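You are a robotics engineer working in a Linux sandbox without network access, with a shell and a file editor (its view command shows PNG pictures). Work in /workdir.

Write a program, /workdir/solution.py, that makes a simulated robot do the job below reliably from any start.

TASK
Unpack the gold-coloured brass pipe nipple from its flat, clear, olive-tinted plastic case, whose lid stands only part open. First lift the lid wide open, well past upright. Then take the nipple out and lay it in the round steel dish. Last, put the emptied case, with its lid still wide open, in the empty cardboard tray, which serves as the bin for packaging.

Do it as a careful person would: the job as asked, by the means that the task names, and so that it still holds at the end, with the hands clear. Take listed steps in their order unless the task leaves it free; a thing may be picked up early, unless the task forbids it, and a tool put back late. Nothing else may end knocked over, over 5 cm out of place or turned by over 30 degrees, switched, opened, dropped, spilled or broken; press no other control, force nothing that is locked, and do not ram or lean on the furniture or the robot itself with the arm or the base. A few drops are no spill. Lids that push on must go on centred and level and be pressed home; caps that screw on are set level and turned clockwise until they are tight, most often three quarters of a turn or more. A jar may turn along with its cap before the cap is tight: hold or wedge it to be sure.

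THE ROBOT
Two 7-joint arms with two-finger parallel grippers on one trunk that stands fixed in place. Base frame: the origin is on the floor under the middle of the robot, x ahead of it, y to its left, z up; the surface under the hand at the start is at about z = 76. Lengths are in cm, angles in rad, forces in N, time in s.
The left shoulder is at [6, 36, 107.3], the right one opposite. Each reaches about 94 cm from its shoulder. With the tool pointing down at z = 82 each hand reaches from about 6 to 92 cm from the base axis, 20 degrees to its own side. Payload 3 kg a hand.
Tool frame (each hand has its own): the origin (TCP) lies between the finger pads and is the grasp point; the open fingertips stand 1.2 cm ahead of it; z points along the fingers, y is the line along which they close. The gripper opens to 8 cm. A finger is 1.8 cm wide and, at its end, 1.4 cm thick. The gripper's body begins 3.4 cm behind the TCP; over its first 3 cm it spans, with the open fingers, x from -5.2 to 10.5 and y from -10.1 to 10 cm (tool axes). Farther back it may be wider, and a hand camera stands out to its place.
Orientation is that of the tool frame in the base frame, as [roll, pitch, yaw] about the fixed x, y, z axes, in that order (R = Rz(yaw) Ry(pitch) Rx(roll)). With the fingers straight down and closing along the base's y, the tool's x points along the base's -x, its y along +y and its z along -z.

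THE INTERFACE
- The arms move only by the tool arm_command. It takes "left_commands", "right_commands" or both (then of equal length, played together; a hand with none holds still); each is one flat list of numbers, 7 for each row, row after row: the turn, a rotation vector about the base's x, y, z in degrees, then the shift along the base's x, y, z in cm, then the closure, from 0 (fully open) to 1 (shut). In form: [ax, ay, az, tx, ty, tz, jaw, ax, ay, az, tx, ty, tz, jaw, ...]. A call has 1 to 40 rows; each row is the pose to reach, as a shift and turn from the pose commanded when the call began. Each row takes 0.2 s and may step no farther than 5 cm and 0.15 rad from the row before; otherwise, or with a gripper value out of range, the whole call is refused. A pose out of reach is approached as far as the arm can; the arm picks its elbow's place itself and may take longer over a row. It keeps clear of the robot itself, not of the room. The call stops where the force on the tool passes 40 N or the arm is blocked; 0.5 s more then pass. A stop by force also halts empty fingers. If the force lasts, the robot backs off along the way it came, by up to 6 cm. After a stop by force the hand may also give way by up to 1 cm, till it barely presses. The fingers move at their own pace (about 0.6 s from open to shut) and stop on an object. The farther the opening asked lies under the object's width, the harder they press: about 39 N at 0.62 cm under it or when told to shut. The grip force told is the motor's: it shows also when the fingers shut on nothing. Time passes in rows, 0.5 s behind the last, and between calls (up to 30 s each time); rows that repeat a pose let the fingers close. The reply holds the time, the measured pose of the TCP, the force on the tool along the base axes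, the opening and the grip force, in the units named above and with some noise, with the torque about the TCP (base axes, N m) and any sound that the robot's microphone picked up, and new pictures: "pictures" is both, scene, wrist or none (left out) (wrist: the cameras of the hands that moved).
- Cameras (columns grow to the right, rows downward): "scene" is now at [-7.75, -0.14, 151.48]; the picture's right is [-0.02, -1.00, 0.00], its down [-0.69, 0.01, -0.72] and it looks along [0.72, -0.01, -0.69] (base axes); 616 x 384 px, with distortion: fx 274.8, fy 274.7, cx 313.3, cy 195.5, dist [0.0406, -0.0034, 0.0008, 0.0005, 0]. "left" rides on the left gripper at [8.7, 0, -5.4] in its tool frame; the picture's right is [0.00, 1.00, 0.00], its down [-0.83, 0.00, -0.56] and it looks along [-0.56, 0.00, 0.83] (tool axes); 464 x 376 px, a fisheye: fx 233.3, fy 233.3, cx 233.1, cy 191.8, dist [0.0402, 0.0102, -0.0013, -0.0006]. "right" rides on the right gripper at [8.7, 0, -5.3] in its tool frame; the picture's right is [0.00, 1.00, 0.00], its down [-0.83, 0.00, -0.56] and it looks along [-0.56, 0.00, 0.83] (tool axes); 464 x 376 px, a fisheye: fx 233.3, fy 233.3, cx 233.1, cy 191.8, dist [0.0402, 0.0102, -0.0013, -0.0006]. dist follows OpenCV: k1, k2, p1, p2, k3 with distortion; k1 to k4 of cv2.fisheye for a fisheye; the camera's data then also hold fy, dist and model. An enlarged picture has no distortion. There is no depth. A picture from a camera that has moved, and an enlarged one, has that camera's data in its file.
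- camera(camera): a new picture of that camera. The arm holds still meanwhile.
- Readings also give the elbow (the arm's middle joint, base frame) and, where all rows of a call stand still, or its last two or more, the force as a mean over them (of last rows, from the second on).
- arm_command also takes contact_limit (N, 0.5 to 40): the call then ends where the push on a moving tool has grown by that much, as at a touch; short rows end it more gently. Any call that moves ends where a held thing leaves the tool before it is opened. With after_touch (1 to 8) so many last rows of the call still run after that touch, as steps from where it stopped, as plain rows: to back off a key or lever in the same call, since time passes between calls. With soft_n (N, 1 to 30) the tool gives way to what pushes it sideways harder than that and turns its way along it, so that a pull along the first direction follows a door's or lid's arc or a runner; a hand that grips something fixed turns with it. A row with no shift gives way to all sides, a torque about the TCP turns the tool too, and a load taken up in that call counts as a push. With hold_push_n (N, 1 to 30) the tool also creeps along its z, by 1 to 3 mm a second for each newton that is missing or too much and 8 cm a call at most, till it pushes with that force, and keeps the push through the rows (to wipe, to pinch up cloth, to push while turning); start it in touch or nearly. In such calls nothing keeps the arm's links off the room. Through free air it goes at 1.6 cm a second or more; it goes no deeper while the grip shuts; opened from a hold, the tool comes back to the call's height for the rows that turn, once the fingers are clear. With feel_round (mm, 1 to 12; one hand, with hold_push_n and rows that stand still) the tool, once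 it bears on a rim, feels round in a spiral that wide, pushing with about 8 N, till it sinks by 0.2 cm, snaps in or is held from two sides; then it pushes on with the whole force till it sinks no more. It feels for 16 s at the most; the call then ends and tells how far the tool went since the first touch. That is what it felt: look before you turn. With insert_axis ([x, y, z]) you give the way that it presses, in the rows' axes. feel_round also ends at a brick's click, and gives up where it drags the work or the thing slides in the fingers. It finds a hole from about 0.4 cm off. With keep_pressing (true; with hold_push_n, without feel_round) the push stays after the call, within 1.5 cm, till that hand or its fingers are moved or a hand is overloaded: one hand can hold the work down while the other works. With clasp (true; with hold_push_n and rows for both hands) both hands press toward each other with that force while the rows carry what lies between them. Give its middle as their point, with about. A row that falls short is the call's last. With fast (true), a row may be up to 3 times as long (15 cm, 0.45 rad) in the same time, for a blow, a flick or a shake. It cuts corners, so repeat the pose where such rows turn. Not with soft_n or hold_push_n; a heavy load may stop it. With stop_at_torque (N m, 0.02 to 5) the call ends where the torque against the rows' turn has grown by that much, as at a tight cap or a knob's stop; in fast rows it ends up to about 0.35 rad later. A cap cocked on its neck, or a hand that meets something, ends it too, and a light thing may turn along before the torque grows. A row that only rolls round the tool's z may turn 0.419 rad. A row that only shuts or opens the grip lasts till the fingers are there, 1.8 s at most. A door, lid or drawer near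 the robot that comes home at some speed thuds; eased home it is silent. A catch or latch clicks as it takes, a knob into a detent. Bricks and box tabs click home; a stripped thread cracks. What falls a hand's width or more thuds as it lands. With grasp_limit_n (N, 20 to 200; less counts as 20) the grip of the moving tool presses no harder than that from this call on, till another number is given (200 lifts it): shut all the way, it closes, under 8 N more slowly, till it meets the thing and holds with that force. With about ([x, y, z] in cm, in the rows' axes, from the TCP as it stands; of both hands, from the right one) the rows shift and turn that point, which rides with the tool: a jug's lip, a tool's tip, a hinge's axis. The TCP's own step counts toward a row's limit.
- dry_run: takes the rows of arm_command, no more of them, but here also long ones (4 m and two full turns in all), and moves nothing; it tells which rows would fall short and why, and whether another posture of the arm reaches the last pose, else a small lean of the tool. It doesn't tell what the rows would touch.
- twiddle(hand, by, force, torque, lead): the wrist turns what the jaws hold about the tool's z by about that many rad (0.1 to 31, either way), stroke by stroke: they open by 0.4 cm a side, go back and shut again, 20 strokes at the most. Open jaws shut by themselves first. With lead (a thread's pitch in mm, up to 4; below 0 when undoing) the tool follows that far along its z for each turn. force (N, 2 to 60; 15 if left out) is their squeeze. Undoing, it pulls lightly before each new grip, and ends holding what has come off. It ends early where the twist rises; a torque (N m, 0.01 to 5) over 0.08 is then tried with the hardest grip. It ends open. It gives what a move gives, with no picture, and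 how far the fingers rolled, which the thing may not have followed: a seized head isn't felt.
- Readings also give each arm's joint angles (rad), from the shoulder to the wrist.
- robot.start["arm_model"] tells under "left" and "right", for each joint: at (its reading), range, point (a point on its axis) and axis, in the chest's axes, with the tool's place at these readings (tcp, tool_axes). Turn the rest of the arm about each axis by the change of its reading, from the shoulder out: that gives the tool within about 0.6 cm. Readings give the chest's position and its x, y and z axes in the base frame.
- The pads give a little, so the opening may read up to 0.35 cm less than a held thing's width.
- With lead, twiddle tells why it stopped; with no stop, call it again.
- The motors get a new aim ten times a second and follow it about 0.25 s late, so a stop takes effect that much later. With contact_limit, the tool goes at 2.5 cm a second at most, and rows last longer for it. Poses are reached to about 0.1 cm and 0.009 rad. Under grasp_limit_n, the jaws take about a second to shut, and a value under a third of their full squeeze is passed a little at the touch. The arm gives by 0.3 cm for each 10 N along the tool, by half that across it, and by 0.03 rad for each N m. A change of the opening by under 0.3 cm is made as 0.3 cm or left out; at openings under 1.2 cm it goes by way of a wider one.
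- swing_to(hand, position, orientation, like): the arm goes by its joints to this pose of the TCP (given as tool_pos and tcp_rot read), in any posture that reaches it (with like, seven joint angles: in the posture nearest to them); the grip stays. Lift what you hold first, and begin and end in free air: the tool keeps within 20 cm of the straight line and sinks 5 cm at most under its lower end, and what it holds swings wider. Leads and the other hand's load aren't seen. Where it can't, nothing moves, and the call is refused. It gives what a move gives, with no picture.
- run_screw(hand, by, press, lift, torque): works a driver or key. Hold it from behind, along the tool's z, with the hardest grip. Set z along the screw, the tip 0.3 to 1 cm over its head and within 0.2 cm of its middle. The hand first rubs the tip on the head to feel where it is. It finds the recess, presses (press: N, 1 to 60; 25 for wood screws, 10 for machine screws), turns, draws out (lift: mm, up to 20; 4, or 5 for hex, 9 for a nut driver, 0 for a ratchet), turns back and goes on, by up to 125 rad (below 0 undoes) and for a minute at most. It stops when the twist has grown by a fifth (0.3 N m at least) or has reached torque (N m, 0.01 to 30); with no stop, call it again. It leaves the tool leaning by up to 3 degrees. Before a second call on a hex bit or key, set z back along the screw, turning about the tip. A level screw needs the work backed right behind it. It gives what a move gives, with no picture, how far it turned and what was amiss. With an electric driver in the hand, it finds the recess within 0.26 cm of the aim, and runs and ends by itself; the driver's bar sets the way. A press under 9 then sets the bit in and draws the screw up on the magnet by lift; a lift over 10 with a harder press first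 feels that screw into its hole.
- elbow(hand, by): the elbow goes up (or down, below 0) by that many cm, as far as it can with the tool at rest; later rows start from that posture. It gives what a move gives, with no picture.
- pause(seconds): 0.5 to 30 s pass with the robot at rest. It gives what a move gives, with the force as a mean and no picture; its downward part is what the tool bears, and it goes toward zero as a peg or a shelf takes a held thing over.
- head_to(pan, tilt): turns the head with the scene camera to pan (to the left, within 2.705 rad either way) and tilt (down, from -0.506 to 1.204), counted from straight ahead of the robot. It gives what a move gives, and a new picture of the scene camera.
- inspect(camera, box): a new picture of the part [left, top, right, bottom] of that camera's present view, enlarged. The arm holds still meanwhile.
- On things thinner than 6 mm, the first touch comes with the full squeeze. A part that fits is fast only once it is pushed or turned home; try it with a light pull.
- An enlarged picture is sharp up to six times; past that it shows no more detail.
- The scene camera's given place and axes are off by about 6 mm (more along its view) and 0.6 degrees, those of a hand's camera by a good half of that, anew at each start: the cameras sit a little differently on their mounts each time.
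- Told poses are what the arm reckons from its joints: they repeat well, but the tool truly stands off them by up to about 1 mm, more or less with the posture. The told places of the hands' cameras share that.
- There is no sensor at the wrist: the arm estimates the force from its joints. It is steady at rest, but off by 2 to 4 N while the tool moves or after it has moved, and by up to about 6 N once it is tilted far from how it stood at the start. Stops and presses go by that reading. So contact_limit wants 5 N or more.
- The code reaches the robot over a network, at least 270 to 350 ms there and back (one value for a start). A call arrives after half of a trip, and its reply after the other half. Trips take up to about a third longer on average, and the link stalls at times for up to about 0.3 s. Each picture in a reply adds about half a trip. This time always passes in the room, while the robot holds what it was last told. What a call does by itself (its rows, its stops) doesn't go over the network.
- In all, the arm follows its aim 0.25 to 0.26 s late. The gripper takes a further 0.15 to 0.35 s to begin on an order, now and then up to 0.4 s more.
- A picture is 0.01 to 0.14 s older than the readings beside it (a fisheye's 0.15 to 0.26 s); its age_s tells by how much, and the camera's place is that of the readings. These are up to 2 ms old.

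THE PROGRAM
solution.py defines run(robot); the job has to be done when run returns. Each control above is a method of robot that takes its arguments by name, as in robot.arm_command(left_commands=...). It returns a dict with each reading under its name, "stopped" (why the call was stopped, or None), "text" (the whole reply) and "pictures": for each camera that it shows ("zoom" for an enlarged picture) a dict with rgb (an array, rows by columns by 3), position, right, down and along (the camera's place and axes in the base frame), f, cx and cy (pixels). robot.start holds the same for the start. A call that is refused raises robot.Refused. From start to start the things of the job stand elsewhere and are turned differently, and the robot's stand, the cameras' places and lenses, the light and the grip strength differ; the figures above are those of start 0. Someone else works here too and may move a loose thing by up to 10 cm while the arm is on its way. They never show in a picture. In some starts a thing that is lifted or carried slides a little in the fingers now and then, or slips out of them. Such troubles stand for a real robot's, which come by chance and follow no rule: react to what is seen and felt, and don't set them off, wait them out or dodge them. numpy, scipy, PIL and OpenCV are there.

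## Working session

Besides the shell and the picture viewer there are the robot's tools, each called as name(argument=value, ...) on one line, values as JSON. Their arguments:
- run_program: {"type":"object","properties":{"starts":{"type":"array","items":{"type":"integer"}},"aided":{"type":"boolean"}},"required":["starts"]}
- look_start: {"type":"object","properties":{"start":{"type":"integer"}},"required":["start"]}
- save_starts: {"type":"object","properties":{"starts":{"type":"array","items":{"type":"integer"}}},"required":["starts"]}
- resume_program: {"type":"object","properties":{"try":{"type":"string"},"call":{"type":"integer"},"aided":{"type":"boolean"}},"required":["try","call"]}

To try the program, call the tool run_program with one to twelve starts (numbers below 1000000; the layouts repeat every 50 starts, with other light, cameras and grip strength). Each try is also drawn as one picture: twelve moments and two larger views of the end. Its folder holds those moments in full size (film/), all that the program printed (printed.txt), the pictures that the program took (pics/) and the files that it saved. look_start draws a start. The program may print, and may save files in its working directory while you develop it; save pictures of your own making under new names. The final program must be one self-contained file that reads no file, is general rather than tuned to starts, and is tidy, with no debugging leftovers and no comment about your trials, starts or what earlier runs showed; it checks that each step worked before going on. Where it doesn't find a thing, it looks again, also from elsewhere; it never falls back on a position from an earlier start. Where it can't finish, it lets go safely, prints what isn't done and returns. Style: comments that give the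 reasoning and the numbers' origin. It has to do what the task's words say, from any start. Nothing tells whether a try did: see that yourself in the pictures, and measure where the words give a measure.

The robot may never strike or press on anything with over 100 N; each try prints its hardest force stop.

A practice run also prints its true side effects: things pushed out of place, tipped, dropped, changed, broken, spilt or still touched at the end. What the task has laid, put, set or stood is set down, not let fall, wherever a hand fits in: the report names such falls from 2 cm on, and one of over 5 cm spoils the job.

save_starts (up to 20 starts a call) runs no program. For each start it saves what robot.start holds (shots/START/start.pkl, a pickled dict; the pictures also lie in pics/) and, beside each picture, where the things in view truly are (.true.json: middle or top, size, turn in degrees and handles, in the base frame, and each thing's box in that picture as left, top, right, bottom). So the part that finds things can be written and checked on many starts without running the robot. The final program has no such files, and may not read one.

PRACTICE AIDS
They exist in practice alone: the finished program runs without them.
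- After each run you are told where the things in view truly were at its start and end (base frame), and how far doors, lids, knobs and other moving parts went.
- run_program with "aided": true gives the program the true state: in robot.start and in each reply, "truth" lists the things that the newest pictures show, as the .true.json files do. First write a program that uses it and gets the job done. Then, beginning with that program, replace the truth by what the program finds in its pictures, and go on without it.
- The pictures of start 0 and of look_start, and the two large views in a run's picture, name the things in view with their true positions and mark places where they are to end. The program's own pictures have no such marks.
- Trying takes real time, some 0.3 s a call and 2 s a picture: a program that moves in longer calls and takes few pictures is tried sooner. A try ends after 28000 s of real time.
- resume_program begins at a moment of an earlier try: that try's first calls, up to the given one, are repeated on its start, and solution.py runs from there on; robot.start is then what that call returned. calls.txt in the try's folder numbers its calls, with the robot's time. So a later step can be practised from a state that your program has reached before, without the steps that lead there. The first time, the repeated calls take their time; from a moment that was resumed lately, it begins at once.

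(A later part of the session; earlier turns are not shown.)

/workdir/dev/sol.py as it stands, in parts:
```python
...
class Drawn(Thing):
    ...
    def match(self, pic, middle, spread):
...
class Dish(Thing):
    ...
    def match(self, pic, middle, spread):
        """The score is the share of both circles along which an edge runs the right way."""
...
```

run_program(starts=[24,17,2,26,27,28,29,50], aided=true)

```text
start 24: the program ran to its end; ended at 152 s after 66 calls; force stops 0; side effects: none; picture: runs/012_start24/film.png
truly, at the start (base frame, cm): clear pliers case lid middle [48.3, 5.0, 81.6], turned to 71.0 degrees (shut 0.0, open 170.0); pipe nipple middle [46.7, 4.9, 77.4], turned -90.0 degrees; dish top [43.1, 51.7, 77.4], turned -34.0 degrees; clear pliers case middle [44.8, 4.6, 76.7], turned -180.0 degrees; sold tray top [45.0, -28.0, 76.5], turned 0.0 degrees; steel bench block middle [62.0, 35.0, 77.1], turned -90.0 degrees; loose impact socket middle [61.0, 49.0, 78.8], turned -90.0 degrees; coin middle [58.0, -14.0, 76.1], turned -90.0 degrees; steel parts dish middle [43.1, 51.7, 78.1], turned -34.0 degrees; machinist riser block middle [73.0, 35.0, 77.1], turned -90.0 degrees; wire brush middle [70.0, 22.0, 78.0], turned 0.0 degrees; chrome socket middle [70.0, 49.0, 78.0], turned -90.0 degrees; lot ticket middle [63.0, -23.0, 76.0], turned -90.0 degrees; sold tray middle [45.0, -28.0, 78.9], turned 0.0 degrees; microfibre cloth middle [71.2, 1.8, 76.3], its own corners [[59.8, 13.6, 76.3], [59.3, -8.9, 76.3], [81.9, -9.5, 76.3], [82.4, 12.9, 76.4]], 100% lying open; rubber stamp middle [81.0, -18.0, 79.9], turned -90.0 degrees
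truly, at the end (base frame, cm): clear pliers case lid middle [49.1, -28.0, 77.9], turned to 170.0 degrees (shut 0.0, open 170.0); pipe nipple middle [43.2, 51.8, 78.6], turned -89.0 degrees; dish top [43.1, 51.7, 77.4], turned -34.0 degrees; clear pliers case middle [40.9, -28.3, 77.2], turned 179.0 degrees; sold tray top [45.0, -28.0, 76.5], turned 0.0 degrees; loose impact socket middle [61.0, 49.0, 78.8], turned -90.0 degrees; sold tray middle [45.0, -28.0, 78.8], turned 0.0 degrees; steel parts dish middle [43.1, 51.7, 78.1], turned -34.0 degrees; steel bench block middle [62.0, 35.0, 77.1], turned -90.0 degrees; oily rag middle [61.9, -48.3, 76.1], its own corners [[50.1, -36.3, 76.1], [50.0, -60.1, 76.1], [73.3, -60.6, 76.1], [74.0, -36.6, 76.1]], 100% lying open; steel flat bar middle [40.0, -52.0, 76.4], turned -90.0 degrees; oil sprayer trigger middle [57.3, -73.0, 98.5], turned to -0.0 degrees (shut 0.0, open 20.0); chrome socket middle [70.0, 49.0, 78.0], turned -90.0 degrees; lot ticket middle [63.0, -23.0, 76.0], turned -90.0 degrees; machinist riser block middle [73.0, 35.0, 77.1], turned -90.0 degrees; greasy socket middle [78.0, 49.0, 78.5], turned -90.0 degrees
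truly, parts that move: clear pliers case lid turns from 0 (shut) to 170 (open) degrees: 71 at the start, 71 to 170 on the way, 170 at the end; oil sprayer trigger turns from 0 (shut) to 20 (open) degrees: -0 at the start, -0 to -0 on the way, -0 at the end; vice jaw slides from 0 (shut) to 80 (open) mm: 0 at the start, 0 to 0 on the way, 0 at the end; pliers handle turns from 0 (shut) to 32 (open) degrees: 1.2 at the start, 0.8 to 1.2 on the way, 0.8 at the end
While trying to put the open case in the tray: the left hand could not reach its goal.
While trying to put the open case in the tray: the left hand could not reach its goal.
While trying to put the open case in the tray: the left hand could not reach its goal.
While trying to put the open case in the tray: the left hand could not reach its goal.
While trying to put the open case in the tray: the left hand could not reach its goal.
Stopped: 5 attempts failed.
Not done: put the open case in the tray.

start 17: the program ran to its end; ended at 147 s after 70 calls; force stops 0; side effects: none; picture: runs/012_start17/film.png
truly, at the start (base frame, cm): clear pliers case lid middle [53.3, 5.0, 81.6], turned to 71.0 degrees (shut 0.0, open 170.0); pipe nipple middle [51.7, 4.9, 77.4], turned -90.0 degrees; dish top [45.6, 27.4, 77.4], turned 109.0 degrees; clear pliers case middle [49.8, 4.6, 76.7], turned -180.0 degrees; sold tray top [50.0, -28.0, 76.5], turned 0.0 degrees; steel bench block middle [67.0, 35.0, 77.1], turned -90.0 degrees; steel parts dish middle [45.6, 27.4, 78.1], turned 109.0 degrees; sold tray middle [50.0, -28.0, 78.9], turned 0.0 degrees; coin middle [63.0, -14.0, 76.1], turned -90.0 degrees; wire brush middle [75.0, 22.0, 78.0], turned 0.0 degrees; lot ticket middle [68.0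, -23.0, 76.0], turned -90.0 degrees; machinist riser block middle [78.0, 35.0, 77.1], turned -90.0 degrees; loose impact socket middle [66.0, 49.0, 78.8], turned -90.0 degrees; chrome socket middle [75.0, 49.0, 78.0], turned -90.0 degrees; spray bottle trigger middle [94.3, 47.0, 98.5], turned to -0.0 degrees (shut 0.0, open 20.0); rubber stamp middle [86.0, -18.0, 79.9], turned -90.0 degrees
truly, at the end (base frame, cm): clear pliers case lid middle [53.7, -28.2, 77.9], turned to 170.0 degrees (shut 0.0, open 170.0); pipe nipple middle [45.7, 27.0, 78.6], turned -90.0 degrees; dish top [45.6, 27.4, 77.4], turned 109.0 degrees; clear pliers case middle [45.5, -28.5, 77.1], turned 179.0 degrees; sold tray top [50.0, -28.0, 76.5], turned 0.0 degrees; sold tray middle [50.0, -28.0, 78.8], turned 0.0 degrees; steel parts dish middle [45.6, 27.4, 78.1], turned 109.0 degrees; steel flat bar middle [45.0, -52.0, 76.4], turned -90.0 degrees; loose impact socket middle [66.0, 49.0, 78.8], turned -90.0 degrees; steel bench block middle [67.0, 35.0, 77.1], turned -90.0 degrees; oily rag middle [66.9, -48.3, 76.1], its own corners [[55.1, -36.3, 76.1], [55.0, -60.1, 76.1], [78.3, -60.6, 76.1], [79.0, -36.6, 76.1]], 100% lying open; oil sprayer trigger middle [62.3, -73.0, 98.5], turned to -0.0 degrees (shut 0.0, open 20.0); chrome socket middle [75.0, 49.0, 78.0], turned -90.0 degrees; lot ticket middle [68.0, -23.0, 76.0], turned -90.0 degrees; machinist riser block middle [78.0, 35.0, 77.1], turned -90.0 degrees; vice jaw middle [37.5, -71.0, 83.0], slid to 0.0 (shut 0.0, open 8.0)
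truly, parts that move: clear pliers case lid turns from 0 (shut) to 170 (open) degrees: 71 at the start, 71 to 170 on the way, 170 at the end; spray bottle trigger turns from 0 (shut) to 20 (open) degrees: -0 at the start, -0 to -0 on the way, -0 at the end; pliers handle turns from 0 (shut) to 32 (open) degrees: 0.8 at the start, 0.8 to 1.2 on the way, 0.8 at the end; oil sprayer trigger turns from 0 (shut) to 20 (open) degrees: -0 at the start, -0 to -0 on the way, -0 at the end; vice jaw slides from 0 (shut) to 80 (open) mm: 0 at the start, 0 to 0 on the way, 0 at the end
Done: the nipple lies in the dish and the open case in the tray.

start 2: the program ran to its end; ended at 145 s after 68 calls; force stops 0; side effects: none; picture: runs/012_start2/film.png
truly, at the start (base frame, cm): clear pliers case lid middle [53.3, 5.0, 81.6], turned to 71.0 degrees (shut 0.0, open 170.0); pipe nipple middle [51.7, 4.9, 77.4], turned -90.0 degrees; dish top [47.5, 41.6, 77.4], turned -92.0 degrees; clear pliers case middle [49.8, 4.6, 76.7], turned -180.0 degrees; sold tray top [50.0, -28.0, 76.5], turned 0.0 degrees; coin middle [63.0, -14.0, 76.1], turned -90.0 degrees; lot ticket middle [68.0, -23.0, 76.0], turned -90.0 degrees; rubber stamp middle [86.0, -18.0, 79.9], turned -90.0 degrees; microfibre cloth middle [76.2, 1.8, 76.3], its own corners [[64.8, 13.6, 76.3], [64.3, -8.8, 76.3], [86.9, -9.5, 76.3], [87.4, 12.9, 76.4]], 100% lying open; steel parts dish middle [47.5, 41.6, 78.1], turned -92.0 degrees; sold tray middle [50.0, -28.0, 78.9], turned 0.0 degrees; ink pad middle [87.0, -31.0, 76.8], turned -90.0 degrees; steel bench block middle [67.0, 35.0, 77.1], turned -90.0 degrees; cash box key middle [98.9, -4.2, 79.6], turned to 0.0 degrees (shut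 0.0, open 90.0); loose impact socket middle [66.0, 49.0, 78.8], turned -90.0 degrees; oily rag middle [67.0, -48.3, 76.1], its own corners [[55.1, -36.3, 76.1], [55.0, -60.1, 76.1], [78.4, -60.6, 76.1], [79.0, -36.6, 76.1]], 100% lying open
truly, at the end (base frame, cm): clear pliers case lid middle [54.2, -28.1, 77.9], turned to 170.0 degrees (shut 0.0, open 170.0); pipe nipple middle [47.9, 41.1, 78.6], turned -90.0 degrees; dish top [47.5, 41.6, 77.4], turned -92.0 degrees; clear pliers case middle [45.9, -28.3, 77.2], turned 179.0 degrees; sold tray top [50.0, -28.0, 76.5], turned 0.0 degrees; steel parts dish middle [47.5, 41.6, 78.1], turned -92.0 degrees; sold tray middle [50.0, -28.0, 78.8], turned 0.0 degrees; steel flat bar middle [45.0, -52.0, 76.4], turned -90.0 degrees; loose impact socket middle [66.0, 49.0, 78.8], turned -90.0 degrees; steel bench block middle [67.0, 35.0, 77.1], turned -90.0 degrees; oily rag middle [67.0, -48.3, 76.1], its own corners [[55.1, -36.3, 76.1], [55.0, -60.1, 76.1], [78.4, -60.6, 76.1], [79.0, -36.6, 76.1]], 100% lying open; oil sprayer trigger middle [62.3, -73.0, 98.5], turned to -0.0 degrees (shut 0.0, open 20.0); chrome socket middle [75.0, 49.0, 78.0], turned -90.0 degrees; lot ticket middle [68.0, -23.0, 76.0], turned -90.0 degrees; machinist riser block middle [78.0, 35.0, 77.1], turned -90.0 degrees; vice jaw middle [37.6, -71.0, 83.0], slid to 0.0 (shut 0.0, open 8.0)
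truly, parts that move: clear pliers case lid turns from 0 (shut) to 170 (open) degrees: 71 at the start, 71 to 170 on the way, 170 at the end; cash box key turns from 0 (shut) to 90 (open) degrees: 0 at the start, 0 to 0 on the way, 0 at the end; oil sprayer trigger turns from 0 (shut) to 20 (open) degrees: -0 at the start, -0 to -0 on the way, -0 at the end; vice jaw slides from 0 (shut) to 80 (open) mm: 0 at the start, 0 to 0 on the way, 0 at the end; pliers handle turns from 0 (shut) to 32 (open) degrees: 1.2 at the start, 0.8 to 1.2 on the way, 0.8 at the end
Done: the nipple lies in the dish and the open case in the tray.

start 26: the program ran to its end; ended at 161 s after 75 calls; force stops 0; side effects: none; picture: runs/012_start26/film.png
truly, at the start (base frame, cm): clear pliers case lid middle [53.3, -5.0, 81.6], turned to 71.0 degrees (shut 0.0, open 170.0); pipe nipple middle [51.7, -5.1, 77.4], turned -90.0 degrees; dish top [51.0, 30.7, 77.4], turned 173.0 degrees; clear pliers case middle [49.8, -5.4, 76.7], turned -180.0 degrees; sold tray top [50.0, -38.0, 76.5], turned 0.0 degrees; sold tray middle [50.0, -38.0, 78.9], turned 0.0 degrees; steel parts dish middle [51.0, 30.7, 78.1], turned 173.0 degrees; lot ticket middle [68.0, -33.0, 76.0], turned -90.0 degrees; steel bench block middle [67.0, 25.0, 77.1], turned -90.0 degrees; loose impact socket middle [66.0, 39.0, 78.8], turned -90.0 degrees; wire brush middle [75.0, 12.0, 78.0], turned 0.0 degrees; steel flat bar middle [45.0, -62.0, 76.4], turned -90.0 degrees; machinist riser block middle [78.0, 25.0, 77.1], turned -90.0 degrees; oily rag middle [66.9, -58.3, 76.1], its own corners [[55.1, -46.3, 76.1], [55.0, -70.1, 76.1], [78.3, -70.6, 76.1], [79.0, -46.6, 76.1]], 100%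 lying open
truly, at the end (base frame, cm): clear pliers case lid middle [53.6, -38.0, 77.9], turned to 170.0 degrees (shut 0.0, open 170.0); pipe nipple middle [51.0, 30.3, 78.6], turned -89.0 degrees; dish top [51.0, 30.7, 77.4], turned 173.0 degrees; clear pliers case middle [45.3, -38.4, 77.1], turned -180.0 degrees; sold tray top [50.0, -38.0, 76.5], turned 0.0 degrees; sold tray middle [50.0, -38.0, 78.8], turned 0.0 degrees; steel parts dish middle [51.0, 30.7, 78.1], turned 173.0 degrees; loose impact socket middle [66.0, 39.0, 78.8], turned -90.0 degrees; lot ticket middle [68.0, -33.0, 76.0], turned -90.0 degrees; coin middle [63.0, -24.0, 76.1], turned -90.0 degrees; steel bench block middle [67.0, 25.0, 77.1], turned -90.0 degrees; steel flat bar middle [45.0, -62.0, 76.4], turned -90.0 degrees; chrome socket middle [75.0, 39.0, 78.0], turned -90.0 degrees; oily rag middle [66.9, -58.3, 76.1], its own corners [[55.1, -46.3, 76.1], [55.0, -70.1, 76.1], [78.3, -70.6, 76.1], [79.0, -46.6, 76.1]], 100% lying open; flat screwdriver middle [74.5, 59.0, 77.6], turned 0.0 degrees; pliers handle middle [75.6, 50.3, 77.0], turned to 0.8 degrees (shut 0.0, open 32.0)
truly, parts that move: clear pliers case lid turns from 0 (shut) to 170 (open) degrees: 71 at the start, 71 to 170 on the way, 170 at the end; pliers handle turns from 0 (shut) to 32 (open) degrees: 0.8 at the start, 0.8 to 1.2 on the way, 0.8 at the end
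While trying to put the open case in the tray: the left hand could not reach its goal.
While trying to put the open case in the tray: the left hand could not reach its goal.
While trying to put the open case in the tray: the left hand could not reach its goal.
While trying to put the open case in the tray: the left hand could not reach its goal.
While trying to put the open case in the tray: the left hand could not reach its goal.
Stopped: 5 attempts failed.
Not done: put the open case in the tray.

start 27: the program ran to its end; ended at 147 s after 68 calls; force stops 0; side effects: none; picture: runs/012_start27/film.png
truly, at the start (base frame, cm): clear pliers case lid middle [53.3, -5.0, 81.6], turned to 71.0 degrees (shut 0.0, open 170.0); pipe nipple middle [51.7, -5.1, 77.4], turned -90.0 degrees; dish top [50.7, 36.1, 77.4], turned 74.0 degrees; clear pliers case middle [49.8, -5.4, 76.7], turned -180.0 degrees; sold tray top [50.0, -38.0, 76.5], turned 0.0 degrees; steel bench block middle [67.0, 25.0, 77.1], turned -90.0 degrees; loose impact socket middle [66.0, 39.0, 78.8], turned -90.0 degrees; sold tray middle [50.0, -38.0, 78.9], turned 0.0 degrees; steel parts dish middle [50.7, 36.1, 78.1], turned 74.0 degrees; machinist riser block middle [78.0, 25.0, 77.1], turned -90.0 degrees; wire brush middle [75.0, 12.0, 78.0], turned 0.0 degrees; chrome socket middle [75.0, 39.0, 78.0], turned -90.0 degrees; coin middle [63.0, -24.0, 76.1], turned -90.0 degrees; lot ticket middle [68.0, -33.0, 76.0], turned -90.0 degrees; spray bottle trigger middle [94.3, 37.0, 98.5], turned to -0.0 degrees (shut 0.0, open 20.0); greasy socket middle [83.0, 39.0, 78.5], turned -90.0 degrees
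truly, at the end (base frame, cm): clear pliers case lid middle [54.3, -38.3, 77.9], turned to 170.0 degrees (shut 0.0, open 170.0); pipe nipple middle [50.7, 35.4, 78.6], turned -89.0 degrees; dish top [50.7, 36.1, 77.4], turned 74.0 degrees; clear pliers case middle [46.0, -38.6, 77.2], turned 179.0 degrees; sold tray top [50.0, -38.0, 76.5], turned 0.0 degrees; sold tray middle [50.0, -38.0, 78.8], turned 0.0 degrees; steel parts dish middle [50.7, 36.1, 78.1], turned 74.0 degrees; loose impact socket middle [66.0, 39.0, 78.8], turned -90.0 degrees; lot ticket middle [68.0, -33.0, 76.0], turned -90.0 degrees; coin middle [63.0, -24.0, 76.1], turned -90.0 degrees; steel bench block middle [67.0, 25.0, 77.1], turned -90.0 degrees; steel flat bar middle [45.0, -62.0, 76.4], turned -90.0 degrees; chrome socket middle [75.0, 39.0, 78.0], turned -90.0 degrees; oily rag middle [66.9, -58.3, 76.1], its own corners [[55.1, -46.3, 76.1], [55.0, -70.1, 76.1], [78.3, -70.6, 76.1], [79.0, -46.6, 76.1]], 100% lying open; flat screwdriver middle [74.5, 59.0, 77.6], turned 0.0 degrees; pliers handle middle [75.6, 50.3, 77.0], turned to 0.8 degrees (shut 0.0, open 32.0)
truly, parts that move: clear pliers case lid turns from 0 (shut) to 170 (open) degrees: 71 at the start, 71 to 170 on the way, 170 at the end; spray bottle trigger turns from 0 (shut) to 20 (open) degrees: -0 at the start, -0 to -0 on the way, -0 at the end; pliers handle turns from 0 (shut) to 32 (open) degrees: 0.8 at the start, 0.8 to 1.2 on the way, 0.8 at the end
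Done: the nipple lies in the dish and the open case in the tray.

start 28: the program ran to its end; ended at 157 s after 66 calls; force stops 0; side effects: none; picture: runs/012_start28/film.png
truly, at the start (base frame, cm): clear pliers case lid middle [53.3, -5.0, 81.6], turned to 71.0 degrees (shut 0.0, open 170.0); pipe nipple middle [51.7, -5.1, 77.4], turned -90.0 degrees; dish top [49.6, 31.9, 77.4], turned 143.0 degrees; clear pliers case middle [49.8, -5.4, 76.7], turned -180.0 degrees; sold tray top [50.0, -38.0, 76.5], turned 0.0 degrees; sold tray middle [50.0, -38.0, 78.9], turned 0.0 degrees; steel bench block middle [67.0, 25.0, 77.1], turned -90.0 degrees; steel parts dish middle [49.6, 31.9, 78.1], turned 143.0 degrees; loose impact socket middle [66.0, 39.0, 78.8], turned -90.0 degrees; coin middle [63.0, -24.0, 76.1], turned -90.0 degrees; machinist riser block middle [78.0, 25.0, 77.1], turned -90.0 degrees; wire brush middle [75.0, 12.0, 78.0], turned 0.0 degrees; lot ticket middle [68.0, -33.0, 76.0], turned -90.0 degrees; chrome socket middle [75.0, 39.0, 78.0], turned -90.0 degrees; spray bottle trigger middle [94.3, 37.0, 98.5], turned to -0.0 degrees (shut 0.0, open 20.0); greasy socket middle [83.0, 39.0, 78.5], turned -90.0 degrees
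truly, at the end (base frame, cm): clear pliers case lid middle [53.4, -38.1, 77.9], turned to 170.0 degrees (shut 0.0, open 170.0); pipe nipple middle [49.3, 31.5, 78.6], turned -89.0 degrees; dish top [49.6, 31.9, 77.4], turned 143.0 degrees; clear pliers case middle [45.2, -38.4, 77.1], turned 179.0 degrees; sold tray top [50.0, -38.0, 76.5], turned 0.0 degrees; sold tray middle [50.0, -38.0, 78.8], turned 0.0 degrees; steel parts dish middle [49.6, 31.9, 78.1], turned 143.0 degrees; loose impact socket middle [66.0, 39.0, 78.8], turned -90.0 degrees; lot ticket middle [68.0, -33.0, 76.0], turned -90.0 degrees; steel bench block middle [67.0, 25.0, 77.1], turned -90.0 degrees; steel flat bar middle [45.0, -62.0, 76.4], turned -90.0 degrees; chrome socket middle [75.0, 39.0, 78.0], turned -90.0 degrees; oily rag middle [66.9, -58.3, 76.1], its own corners [[55.1, -46.3, 76.1], [55.0, -70.1, 76.1], [78.3, -70.6, 76.1], [79.0, -46.6, 76.1]], 100% lying open; flat screwdriver middle [74.5, 59.0, 77.6], turned 0.0 degrees; pliers handle middle [75.6, 50.3, 77.0], turned to 0.8 degrees (shut 0.0, open 32.0); combination pliers middle [74.4, 52.6, 76.9], turned 0.0 degrees
truly, parts that move: clear pliers case lid turns from 0 (shut) to 170 (open) degrees: 71 at the start, 71 to 170 on the way, 170 at the end; spray bottle trigger turns from 0 (shut) to 20 (open) degrees: -0 at the start, -0 to -0 on the way, -0 at the end; pliers handle turns from 0 (shut) to 32 (open) degrees: 0.8 at the start, 0.8 to 1.2 on the way, 0.8 at the end
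While trying to put the open case in the tray: the left hand could not reach its goal.
While trying to put the open case in the tray: the left hand could not reach its goal.
While trying to put the open case in the tray: the left hand could not reach its goal.
While trying to put the open case in the tray: the left hand could not reach its goal.
While trying to put the open case in the tray: the left hand could not reach its goal.
Stopped: 5 attempts failed.
Not done: put the open case in the tray.

start 29: the program ran to its end; ended at 133 s after 59 calls; force stops 0; side effects: none; picture: runs/012_start29/film.png
truly, at the start (base frame, cm): clear pliers case lid middle [53.3, -5.0, 81.6], turned to 71.0 degrees (shut 0.0, open 170.0); pipe nipple middle [51.7, -5.1, 77.4], turned -90.0 degrees; dish top [48.6, 33.1, 77.4], turned -177.0 degrees; clear pliers case middle [49.8, -5.4, 76.7], turned -180.0 degrees; sold tray top [50.0, -38.0, 76.5], turned 0.0 degrees; sold tray middle [50.0, -38.0, 78.9], turned 0.0 degrees; steel bench block middle [67.0, 25.0, 77.1], turned -90.0 degrees; steel parts dish middle [48.6, 33.1, 78.1], turned -177.0 degrees; lot ticket middle [68.0, -33.0, 76.0], turned -90.0 degrees; wire brush middle [75.0, 12.0, 78.0], turned 0.0 degrees; loose impact socket middle [66.0, 39.0, 78.8], turned -90.0 degrees; machinist riser block middle [78.0, 25.0, 77.1], turned -90.0 degrees; microfibre cloth middle [76.2, -8.2, 76.3], its own corners [[64.8, 3.6, 76.3], [64.3, -18.9, 76.3], [86.9, -19.5, 76.3], [87.4, 2.9, 76.4]], 100% lying open; chrome socket middle [75.0, 39.0, 78.0], turned -90.0 degrees; rubber stamp middle [86.0, -28.0, 79.9], turned -90.0 degrees; greasy socket middle [83.0, 39.0, 78.5], turned -90.0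 degrees
truly, at the end (base frame, cm): clear pliers case lid middle [54.3, -38.2, 77.9], turned to 170.0 degrees (shut 0.0, open 170.0); pipe nipple middle [48.8, 32.9, 78.6], turned -89.0 degrees; dish top [48.6, 33.1, 77.4], turned -177.0 degrees; clear pliers case middle [46.0, -38.4, 77.2], turned 179.0 degrees; sold tray top [50.0, -38.0, 76.5], turned 0.0 degrees; sold tray middle [50.0, -38.0, 78.8], turned 0.0 degrees; steel parts dish middle [48.6, 33.1, 78.1], turned -177.0 degrees; loose impact socket middle [66.0, 39.0, 78.8], turned -90.0 degrees; lot ticket middle [68.0, -33.0, 76.0], turned -90.0 degrees; steel bench block middle [67.0, 25.0, 77.1], turned -90.0 degrees; steel flat bar middle [45.0, -62.0, 76.4], turned -90.0 degrees; chrome socket middle [75.0, 39.0, 78.0], turned -90.0 degrees; oily rag middle [66.9, -58.3, 76.1], its own corners [[55.1, -46.3, 76.1], [55.0, -70.1, 76.1], [78.3, -70.6, 76.1], [79.0, -46.6, 76.1]], 100% lying open; flat screwdriver middle [74.5, 59.0, 77.6], turned 0.0 degrees; pliers handle middle [75.6, 50.3, 77.0], turned to 0.8 degrees (shut 0.0, open 32.0); combination pliers middle [74.4, 52.6, 76.9], turned 0.0 degrees
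truly, parts that move: clear pliers case lid turns from 0 (shut) to 170 (open) degrees: 71 at the start, 71 to 170 on the way, 170 at the end; pliers handle turns from 0 (shut) to 32 (open) degrees: 0.8 at the start, 0.8 to 1.2 on the way, 0.8 at the end
Done: the nipple lies in the dish and the open case in the tray.

start 50: the program ran to its end; ended at 149 s after 68 calls; force stops 0; side effects: none; picture: runs/012_start50/film.png
truly, at the start (base frame, cm): clear pliers case lid middle [53.3, 0.0, 81.6], turned to 71.0 degrees (shut 0.0, open 170.0); pipe nipple middle [51.7, -0.1, 77.4], turned -90.0 degrees; dish top [48.9, 29.4, 77.4], turned 139.0 degrees; clear pliers case middle [49.8, -0.4, 76.7], turned -180.0 degrees; sold tray top [50.0, -33.0, 76.5], turned 0.0 degrees; steel parts dish middle [48.9, 29.4, 78.1], turned 139.0 degrees; steel bench block middle [67.0, 30.0, 77.1], turned -90.0 degrees; sold tray middle [50.0, -33.0, 78.9], turned 0.0 degrees; loose impact socket middle [66.0, 44.0, 78.8], turned -90.0 degrees; lot ticket middle [68.0, -28.0, 76.0], turned -90.0 degrees; machinist riser block middle [78.0, 30.0, 77.1], turned -90.0 degrees; coin middle [63.0, -19.0, 76.1], turned -90.0 degrees; wire brush middle [75.0, 17.0, 78.0], turned 0.0 degrees; chrome socket middle [75.0, 44.0, 78.0], turned -90.0 degrees; greasy socket middle [83.0, 44.0, 78.5], turned -90.0 degrees; oily rag middle [67.0, -53.3, 76.1], its own corners [[55.1, -41.3, 76.1], [55.0, -65.1, 76.1], [78.4, -65.6, 76.1], [79.0, -41.6, 76.1]], 100% lying open
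truly, at the end (base frame, cm): clear pliers case lid middle [53.3, -32.9, 77.9], turned to 169.9 degrees (shut 0.0, open 170.0); pipe nipple middle [49.0, 29.4, 78.6], turned -88.0 degrees; dish top [48.9, 29.4, 77.4], turned 140.0 degrees; clear pliers case middle [45.1, -33.2, 77.1], turned 179.0 degrees; sold tray top [50.0, -33.0, 76.5], turned 0.0 degrees; sold tray middle [50.0, -33.0, 78.8], turned 0.0 degrees; steel parts dish middle [48.9, 29.4, 78.1], turned 140.0 degrees; loose impact socket middle [66.0, 44.0, 78.8], turned -90.0 degrees; steel flat bar middle [45.0, -57.0, 76.4], turned -90.0 degrees; steel bench block middle [67.0, 30.0, 77.1], turned -90.0 degrees; oily rag middle [67.0, -53.3, 76.1], its own corners [[55.1, -41.3, 76.1], [55.0, -65.1, 76.1], [78.4, -65.6, 76.1], [79.0, -41.6, 76.1]], 100% lying open; lot ticket middle [68.0, -28.0, 76.0], turned -90.0 degrees; chrome socket middle [75.0, 44.0, 78.0], turned -90.0 degrees; coin middle [63.0, -19.0, 76.1], turned -90.0 degrees; oil sprayer trigger middle [62.3, -78.0, 98.5], turned to -0.0 degrees (shut 0.0, open 20.0); machinist riser block middle [78.0, 30.0, 77.1], turned -90.0 degrees
truly, parts that move: clear pliers case lid turns from 0 (shut) to 170 (open) degrees: 71 at the start, 71 to 170 on the way, 169.9 at the end; pliers handle turns from 0 (shut) to 32 (open) degrees: 0.8 at the start, 0.8 to 1.2 on the way, 0.8 at the end; oil sprayer trigger turns from 0 (shut) to 20 (open) degrees: -0 at the start, -0 to -0 on the way, -0 at the end; vice jaw slides from 0 (shut) to 80 (open) mm: 0 at the start, 0 to 0 on the way, 0 at the end
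Done: the nipple lies in the dish and the open case in the tray.
```

```bash
cd /workdir && sed -n '/SEE tray zoom.*spread 15/,$p' runs/012_start26/trace.txt | cut -c1-150 | head -24; echo; sed -n '/SEE tray zoom.*spread 15/,$p' runs/012_start27/trace.txt | cut -c1-150 | grep SEE; python dev/v_false.py 012_start26:case:9:t 012_start27:case:9:t
```

```text
124.5 SEE tray zoom eye [ -9.  -1. 150.] spread 15 score 0.94 pose [ 49.4 -38.  180.7] err [-0.57  0.03  0.75] 0.1s
126.5 right rows 3 lim None -> [45.44, -38.03, 85.08] yaw 90 op 5.06 F [0.3, -0.7, -2.2]  
133.4 right rows 32 lim 7.0 -> [45.42, -38.07, 78.23] yaw 90 op 5.06 F [-1.1, -0.4, -0.9] stopped in row 30 (right hand): the force on the tool change
135.2 right rows 1 lim None -> [45.35, -38.07, 78.23] yaw 90 op 3.01 F [-0.7, -1.0, -1.4]  
136.8 right rows 4 lim None -> [45.3, -38.07, 84.93] yaw 90 op 3.01 F [1.0, -0.5, -0.9]  
141.7 right rows 20 lim None -> [50.07, -39.98, 105.02] yaw 0 op 8.01 F [0.7, 1.3, -0.5]  
145.9 left rows 23 lim None -> [46.42, -21.64, 104.94] yaw 0 op 8.01 F [0.4, 0.3, 1.5]  
147.0 left rows 1 lim None -> [46.39, -21.69, 104.93] yaw -0 op 8.01 F [-0.2, -0.2, 1.5]  
148.2 left rows 8 lim None -> [46.39, -21.69, 104.93] yaw -0 op 8.01 F [-0.2, -0.2, 1.7]  
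149.2 left rows 1 lim None -> [46.37, -21.71, 104.95] yaw 0 op 8.01 F [1.0, 0.3, 2.6]  
150.4 left rows 8 lim None -> [46.4, -21.7, 104.95] yaw -0 op 8.01 F [0.5, 0.9, 2.2]  
151.5 left rows 1 lim None -> [46.36, -21.72, 104.95] yaw -0 op 8.01 F [0.8, 0.4, 1.5]  
152.8 left rows 8 lim None -> [46.38, -21.7, 104.95] yaw -0 op 8.01 F [-0.6, 0.3, 1.0]  
153.9 left rows 1 lim None -> [46.37, -21.71, 104.95] yaw -0 op 8.01 F [-0.5, 0.3, 0.9]  
155.2 left rows 8 lim None -> [46.37, -21.71, 104.95] yaw -0 op 8.01 F [-0.5, 0.2, 0.9]  
156.2 left rows 1 lim None -> [46.39, -21.72, 104.95] yaw -0 op 8.01 F [0.1, 1.0, 1.2]  
160.7 left rows 18 lim None -> [49.98, 40.02, 105.0] yaw -0 op 8.01 F [0.5, 0.3, 0.7]  

125.4 SEE tray zoom eye [ -7.  -1. 150.] spread 15 score 0.96 pose [ 50.1 -38.4 180.4] err [ 0.14 -0.41  0.38] 0.1s
139.6 SEE case fisheye eye [ 46. -47. 104.] spread 15 score 0.87 pose [ 50.6 -38.2  -0.1 181.9] err [ 0.46 -0.04  0.87 11.88] 0.7s
142.6 SEE tray fisheye eye [ 50. -47. 104.] spread 15 score 0.78 pose [ 50.1 -36.5 179.8] err [ 0.08  1.49 -0.23] 0.1sTraceback (most recent call last):
  File "/workdir/dev/v_false.py", line 9, in <module>
    e=[e for e in pickle.load(open(f'runs/{r}/see.pkl','rb')) if e['name']==name][int(idx)]
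      ~~~~~~~~~~~~~~~~~~~~~~~~~~~~~~~~~~~~~~~~~~~~~~~~~~~~~~~~~~~~~~~~~~~~~~~~~~~^^^^^^^^^^
IndexError: list index out of range
```

View /workdir/dev/out.png

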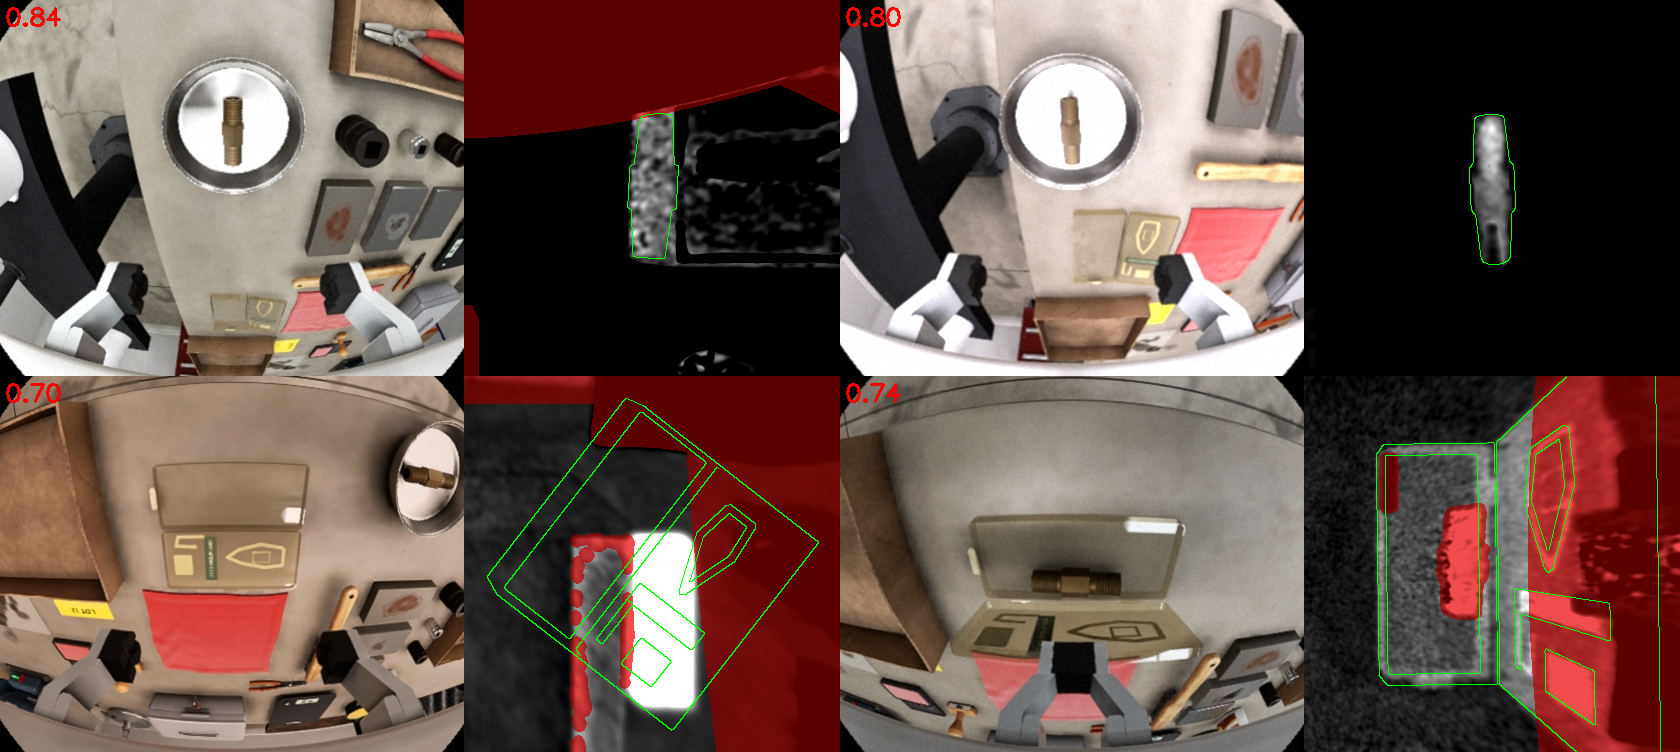

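```bash
cd /workdir && cat > dev/sees.py <<'EOF'
import sys,re
for r in sys.argv[1:]:
    out=[]
    for l in open(f'runs/{r}/trace.txt'):
        m=re.match(r'([\d.]+) SEE (\w+) (\w+) eye \[(.*?)\] spread (\d+) score ([-\d.]+) pose \[(.*?)\] err (?:\[(.*?)\]|None)',l)
        if m and not (float(m[1])<9):
            e=[float(x) for x in m[8].split()] if m[8] else [0,0]
            off=(e[0]**2+e[1]**2)**.5
            out.append(f"{m[2][0].upper() if m[3]=='zoom' else m[2][0]}{'' if m[3]=='zoom' else round(float(m[4].split()[2])-81.4)}:{m[6][1:]}"+(f"(off{off:.1f})" if off>(2.5 if m[3]=='zoom' else 1) else ''))
    print(r,' '.join(out))
EOF
python dev/sees.py 012_start17 012_start2 012_start27 012_start50 012_start29 012_start24 012_start26 012_start28; sed -n 12,30p runs/012_start27/trace.txt | cut -c1-130
```

```text
012_start17 c22:.89 c15:.91 c22:.90 n22:.93 n8:.94 c8:.88 d8:.63 n22:.23(off18.9) n22:.31(off19.6) N:.94(off2.9) N:.94(off2.9) N:.26(off70.7) n22:.96 n22:.94 d22:.57 c22:.90 t22:.92 T:.96 c14:.90 T:.96 c22:.87 t22:.77(off1.3)
012_start2 c23:.77 c16:.89 c23:.91 n23:.94 n9:.95 c9:.84 d9:.65 n23:.57 n23:.58 N:.90 N:.19(off70.0) N:.34(off90.4) n23:.94 d23:.61 c22:.90 t22:.89 T:.95 c14:.90 T:.96 c22:.84 t22:.78
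012_start27 c22:.73 c15:.91 c22:.92 n22:.96 n8:.95 c8:.87 d8:.69 n22:.66 n22:.67 N:.90 N:.17(off40.5) N:.26(off94.0) n22:.91 d22:.69 c23:.92 t23:.92 T:.98 c15:.89 T:.96 c23:.87 t23:.78(off1.5)
012_start50 c22:.90 c15:.91 c22:.91 n22:.96 n8:.95 c8:.87 d8:.65 n22:.68 n22:.69 N:.92 N:.93 N:.42(off76.5) n22:.97 d22:.64 c22:.90 t22:.91 T:.99 c14:.89 T:.96 c22:.86 t22:.76(off1.7)
012_start29 c22:.83 c15:.91 c22:.91 n22:.97 n8:.95 c8:.88 d8:.65 n22:.87 d22:.68 c23:.90 t23:.91 T:.99 c14:.89 T:.96 c22:.83 t23:.74(off1.8)
012_start24 c21:.85 c14:.92 c21:.91 n21:.94 n7:.92 c7:.86 d7:.64 n21:.91 d21:.67 c22:.89 t22:.90 T:.99 c14:.88 T:.94
012_start26 c22:.87 c15:.92 c22:.91 n22:.95 n8:.95 c8:.88 d7:.58 n22:.32 n22:.29 N:.93 N:.94 N:.19(off63.4) n22:.94 d22:.61 c22:.90 t22:.90 T:.96 c14:.89 T:.94
012_start28 c22:.90 c15:.92 c23:.91 n22:.96 n9:.94 c9:.87 d8:.60 n22:.90 d22:.70 c22:.90 t22:.93 T:.94 c14:.90 T:.92
13.8 left rows 15 lim None -> [49.27, -5.18, 98.06] yaw 0 op 8.01 F [-0.4, -2.2, 1.0]  
13.8 SEE case fisheye eye [ 41.  -5. 103.] spread 15 score 0.73 pose [54.1 -5.2  1.1 67.9] err [ 0.23 -0.24  1.05 -3.08] 0.5s
17.4 left rows 4 lim None -> [47.59, -5.27, 90.91] yaw 1 op 0.0 F [-1.3, -1.7, 1.4]  
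17.4 SEE case fisheye eye [39. -5. 96.] spread 15 score 0.91 pose [54.1 -5.3  0.7 72.6] err [ 0.25 -0.26  0.71  1.6 ] 0.8s
19.9 left rows 3 lim None -> [48.39, -5.28, 91.02] yaw 0 op 0.0 F [0.1, -2.1, 1.7]  
28.8 left rows 40 lim 10.5 -> [57.98, -5.22, 82.7] yaw 1 op 0.0 F [-1.3, -0.3, 1.7]  
31.7 left rows 10 lim 10.5 -> [59.54, -5.19, 79.21] yaw 0 op 0.0 F [1.0, -2.2, 2.7]  
33.1 left rows 3 lim None -> [59.53, -5.21, 85.07] yaw 0 op 0.0 F [-0.6, -2.0, 0.5]  
35.6 left rows 8 lim None -> [50.02, -5.34, 97.96] yaw 0 op 8.01 F [0.0, 0.4, 0.5]  
35.6 SEE case fisheye eye [ 42.  -5. 103.] spread 15 score 0.92 pose [ 53.9  -5.2   0.2 176.2] err [-0.04 -0.21  0.25  7.69] 2.5s
38.3 left rows 3 lim None -> [49.74, -5.21, 98.07] yaw 0 op 8.01 F [0.6, -0.9, -0.4]  
38.3 SEE nipple fisheye eye [ 41.  -5. 103.] spread 15 score 0.96 pose [51.7 -5.2 88.8] err [-0.03 -0.09 -1.22] 0.4s
43.8 left rows 19 lim None -> [51.74, -5.23, 84.01] yaw -91 op 4.2 F [-0.3, -1.3, 1.3]  
43.8 SEE nipple fisheye eye [52.  3. 89.] spread 15 score 0.95 pose [51.7 -4.8 89.5] err [ 0.01  0.26 -0.52] 0.5s
43.8 SEE case fisheye eye [52.  3. 89.] spread 15 score 0.87 pose [ 54.1  -4.9 360.9 179. ] err [ 0.24  0.05  0.88 10.47] 1.1s
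46.5 left rows 3 lim None -> [51.69, -4.84, 83.99] yaw -91 op 4.2 F [1.0, -1.8, -0.1]  
51.6 left rows 21 lim 7.0 -> [51.7, -4.8, 78.8] yaw -91 op 4.2 F [0.4, -0.9, 1.3]  
54.1 left rows 8 lim None -> [50.02, -4.77, 78.81] yaw -91 op 3.39 F [1.3, -1.1, -1.6]  
56.6 left rows 8 lim 7.0 -> [50.05, -4.85, 77.43] yaw -91 op 3.39 F [-0.2, -0.3, 1.3] stopped in row 8 (left hand): the force on t
```

```bash
cd /workdir && python dev/v_false.py 012_start27:case:3:t 012_start2:case:3:t 012_start26:nipple:2:t 012_start2:nipple:2:t 012_start50:nipple:2:t 012_start27:nipple:2:t
```

```text
012_start27:case:3:t 0.73 [ 54.1  -5.2 360.8  68.1] gain [0.134 0.009] core olive/yellow/red/bright [0.11, 0.19, 0.05, -0.27]
012_start2:case:3:t 0.77 [54.2  5.   1.6 67.7] gain [0.134 0.006] core olive/yellow/red/bright [0.11, 0.22, 0.07, -0.36]
012_start26:nipple:2:t 0.32 [51.  30.  90.6] gain [0.167 0.15 ] core olive/yellow/red/bright [0.08, 0.3, 0.12, -0.5]
012_start2:nipple:2:t 0.57 [47.9 40.9 90. ] gain [0.298 0.149] core olive/yellow/red/bright [0.11, 0.36, 0.19, -0.49]
012_start50:nipple:2:t 0.68 [49.1 29.4 92.5] gain [0.354 0.15 ] core olive/yellow/red/bright [0.13, 0.37, 0.17, -0.5]
012_start27:nipple:2:t 0.66 [50.6 35.2 91.2] gain [0.345 0.149] core olive/yellow/red/bright [0.13, 0.38, 0.16, -0.6]
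```

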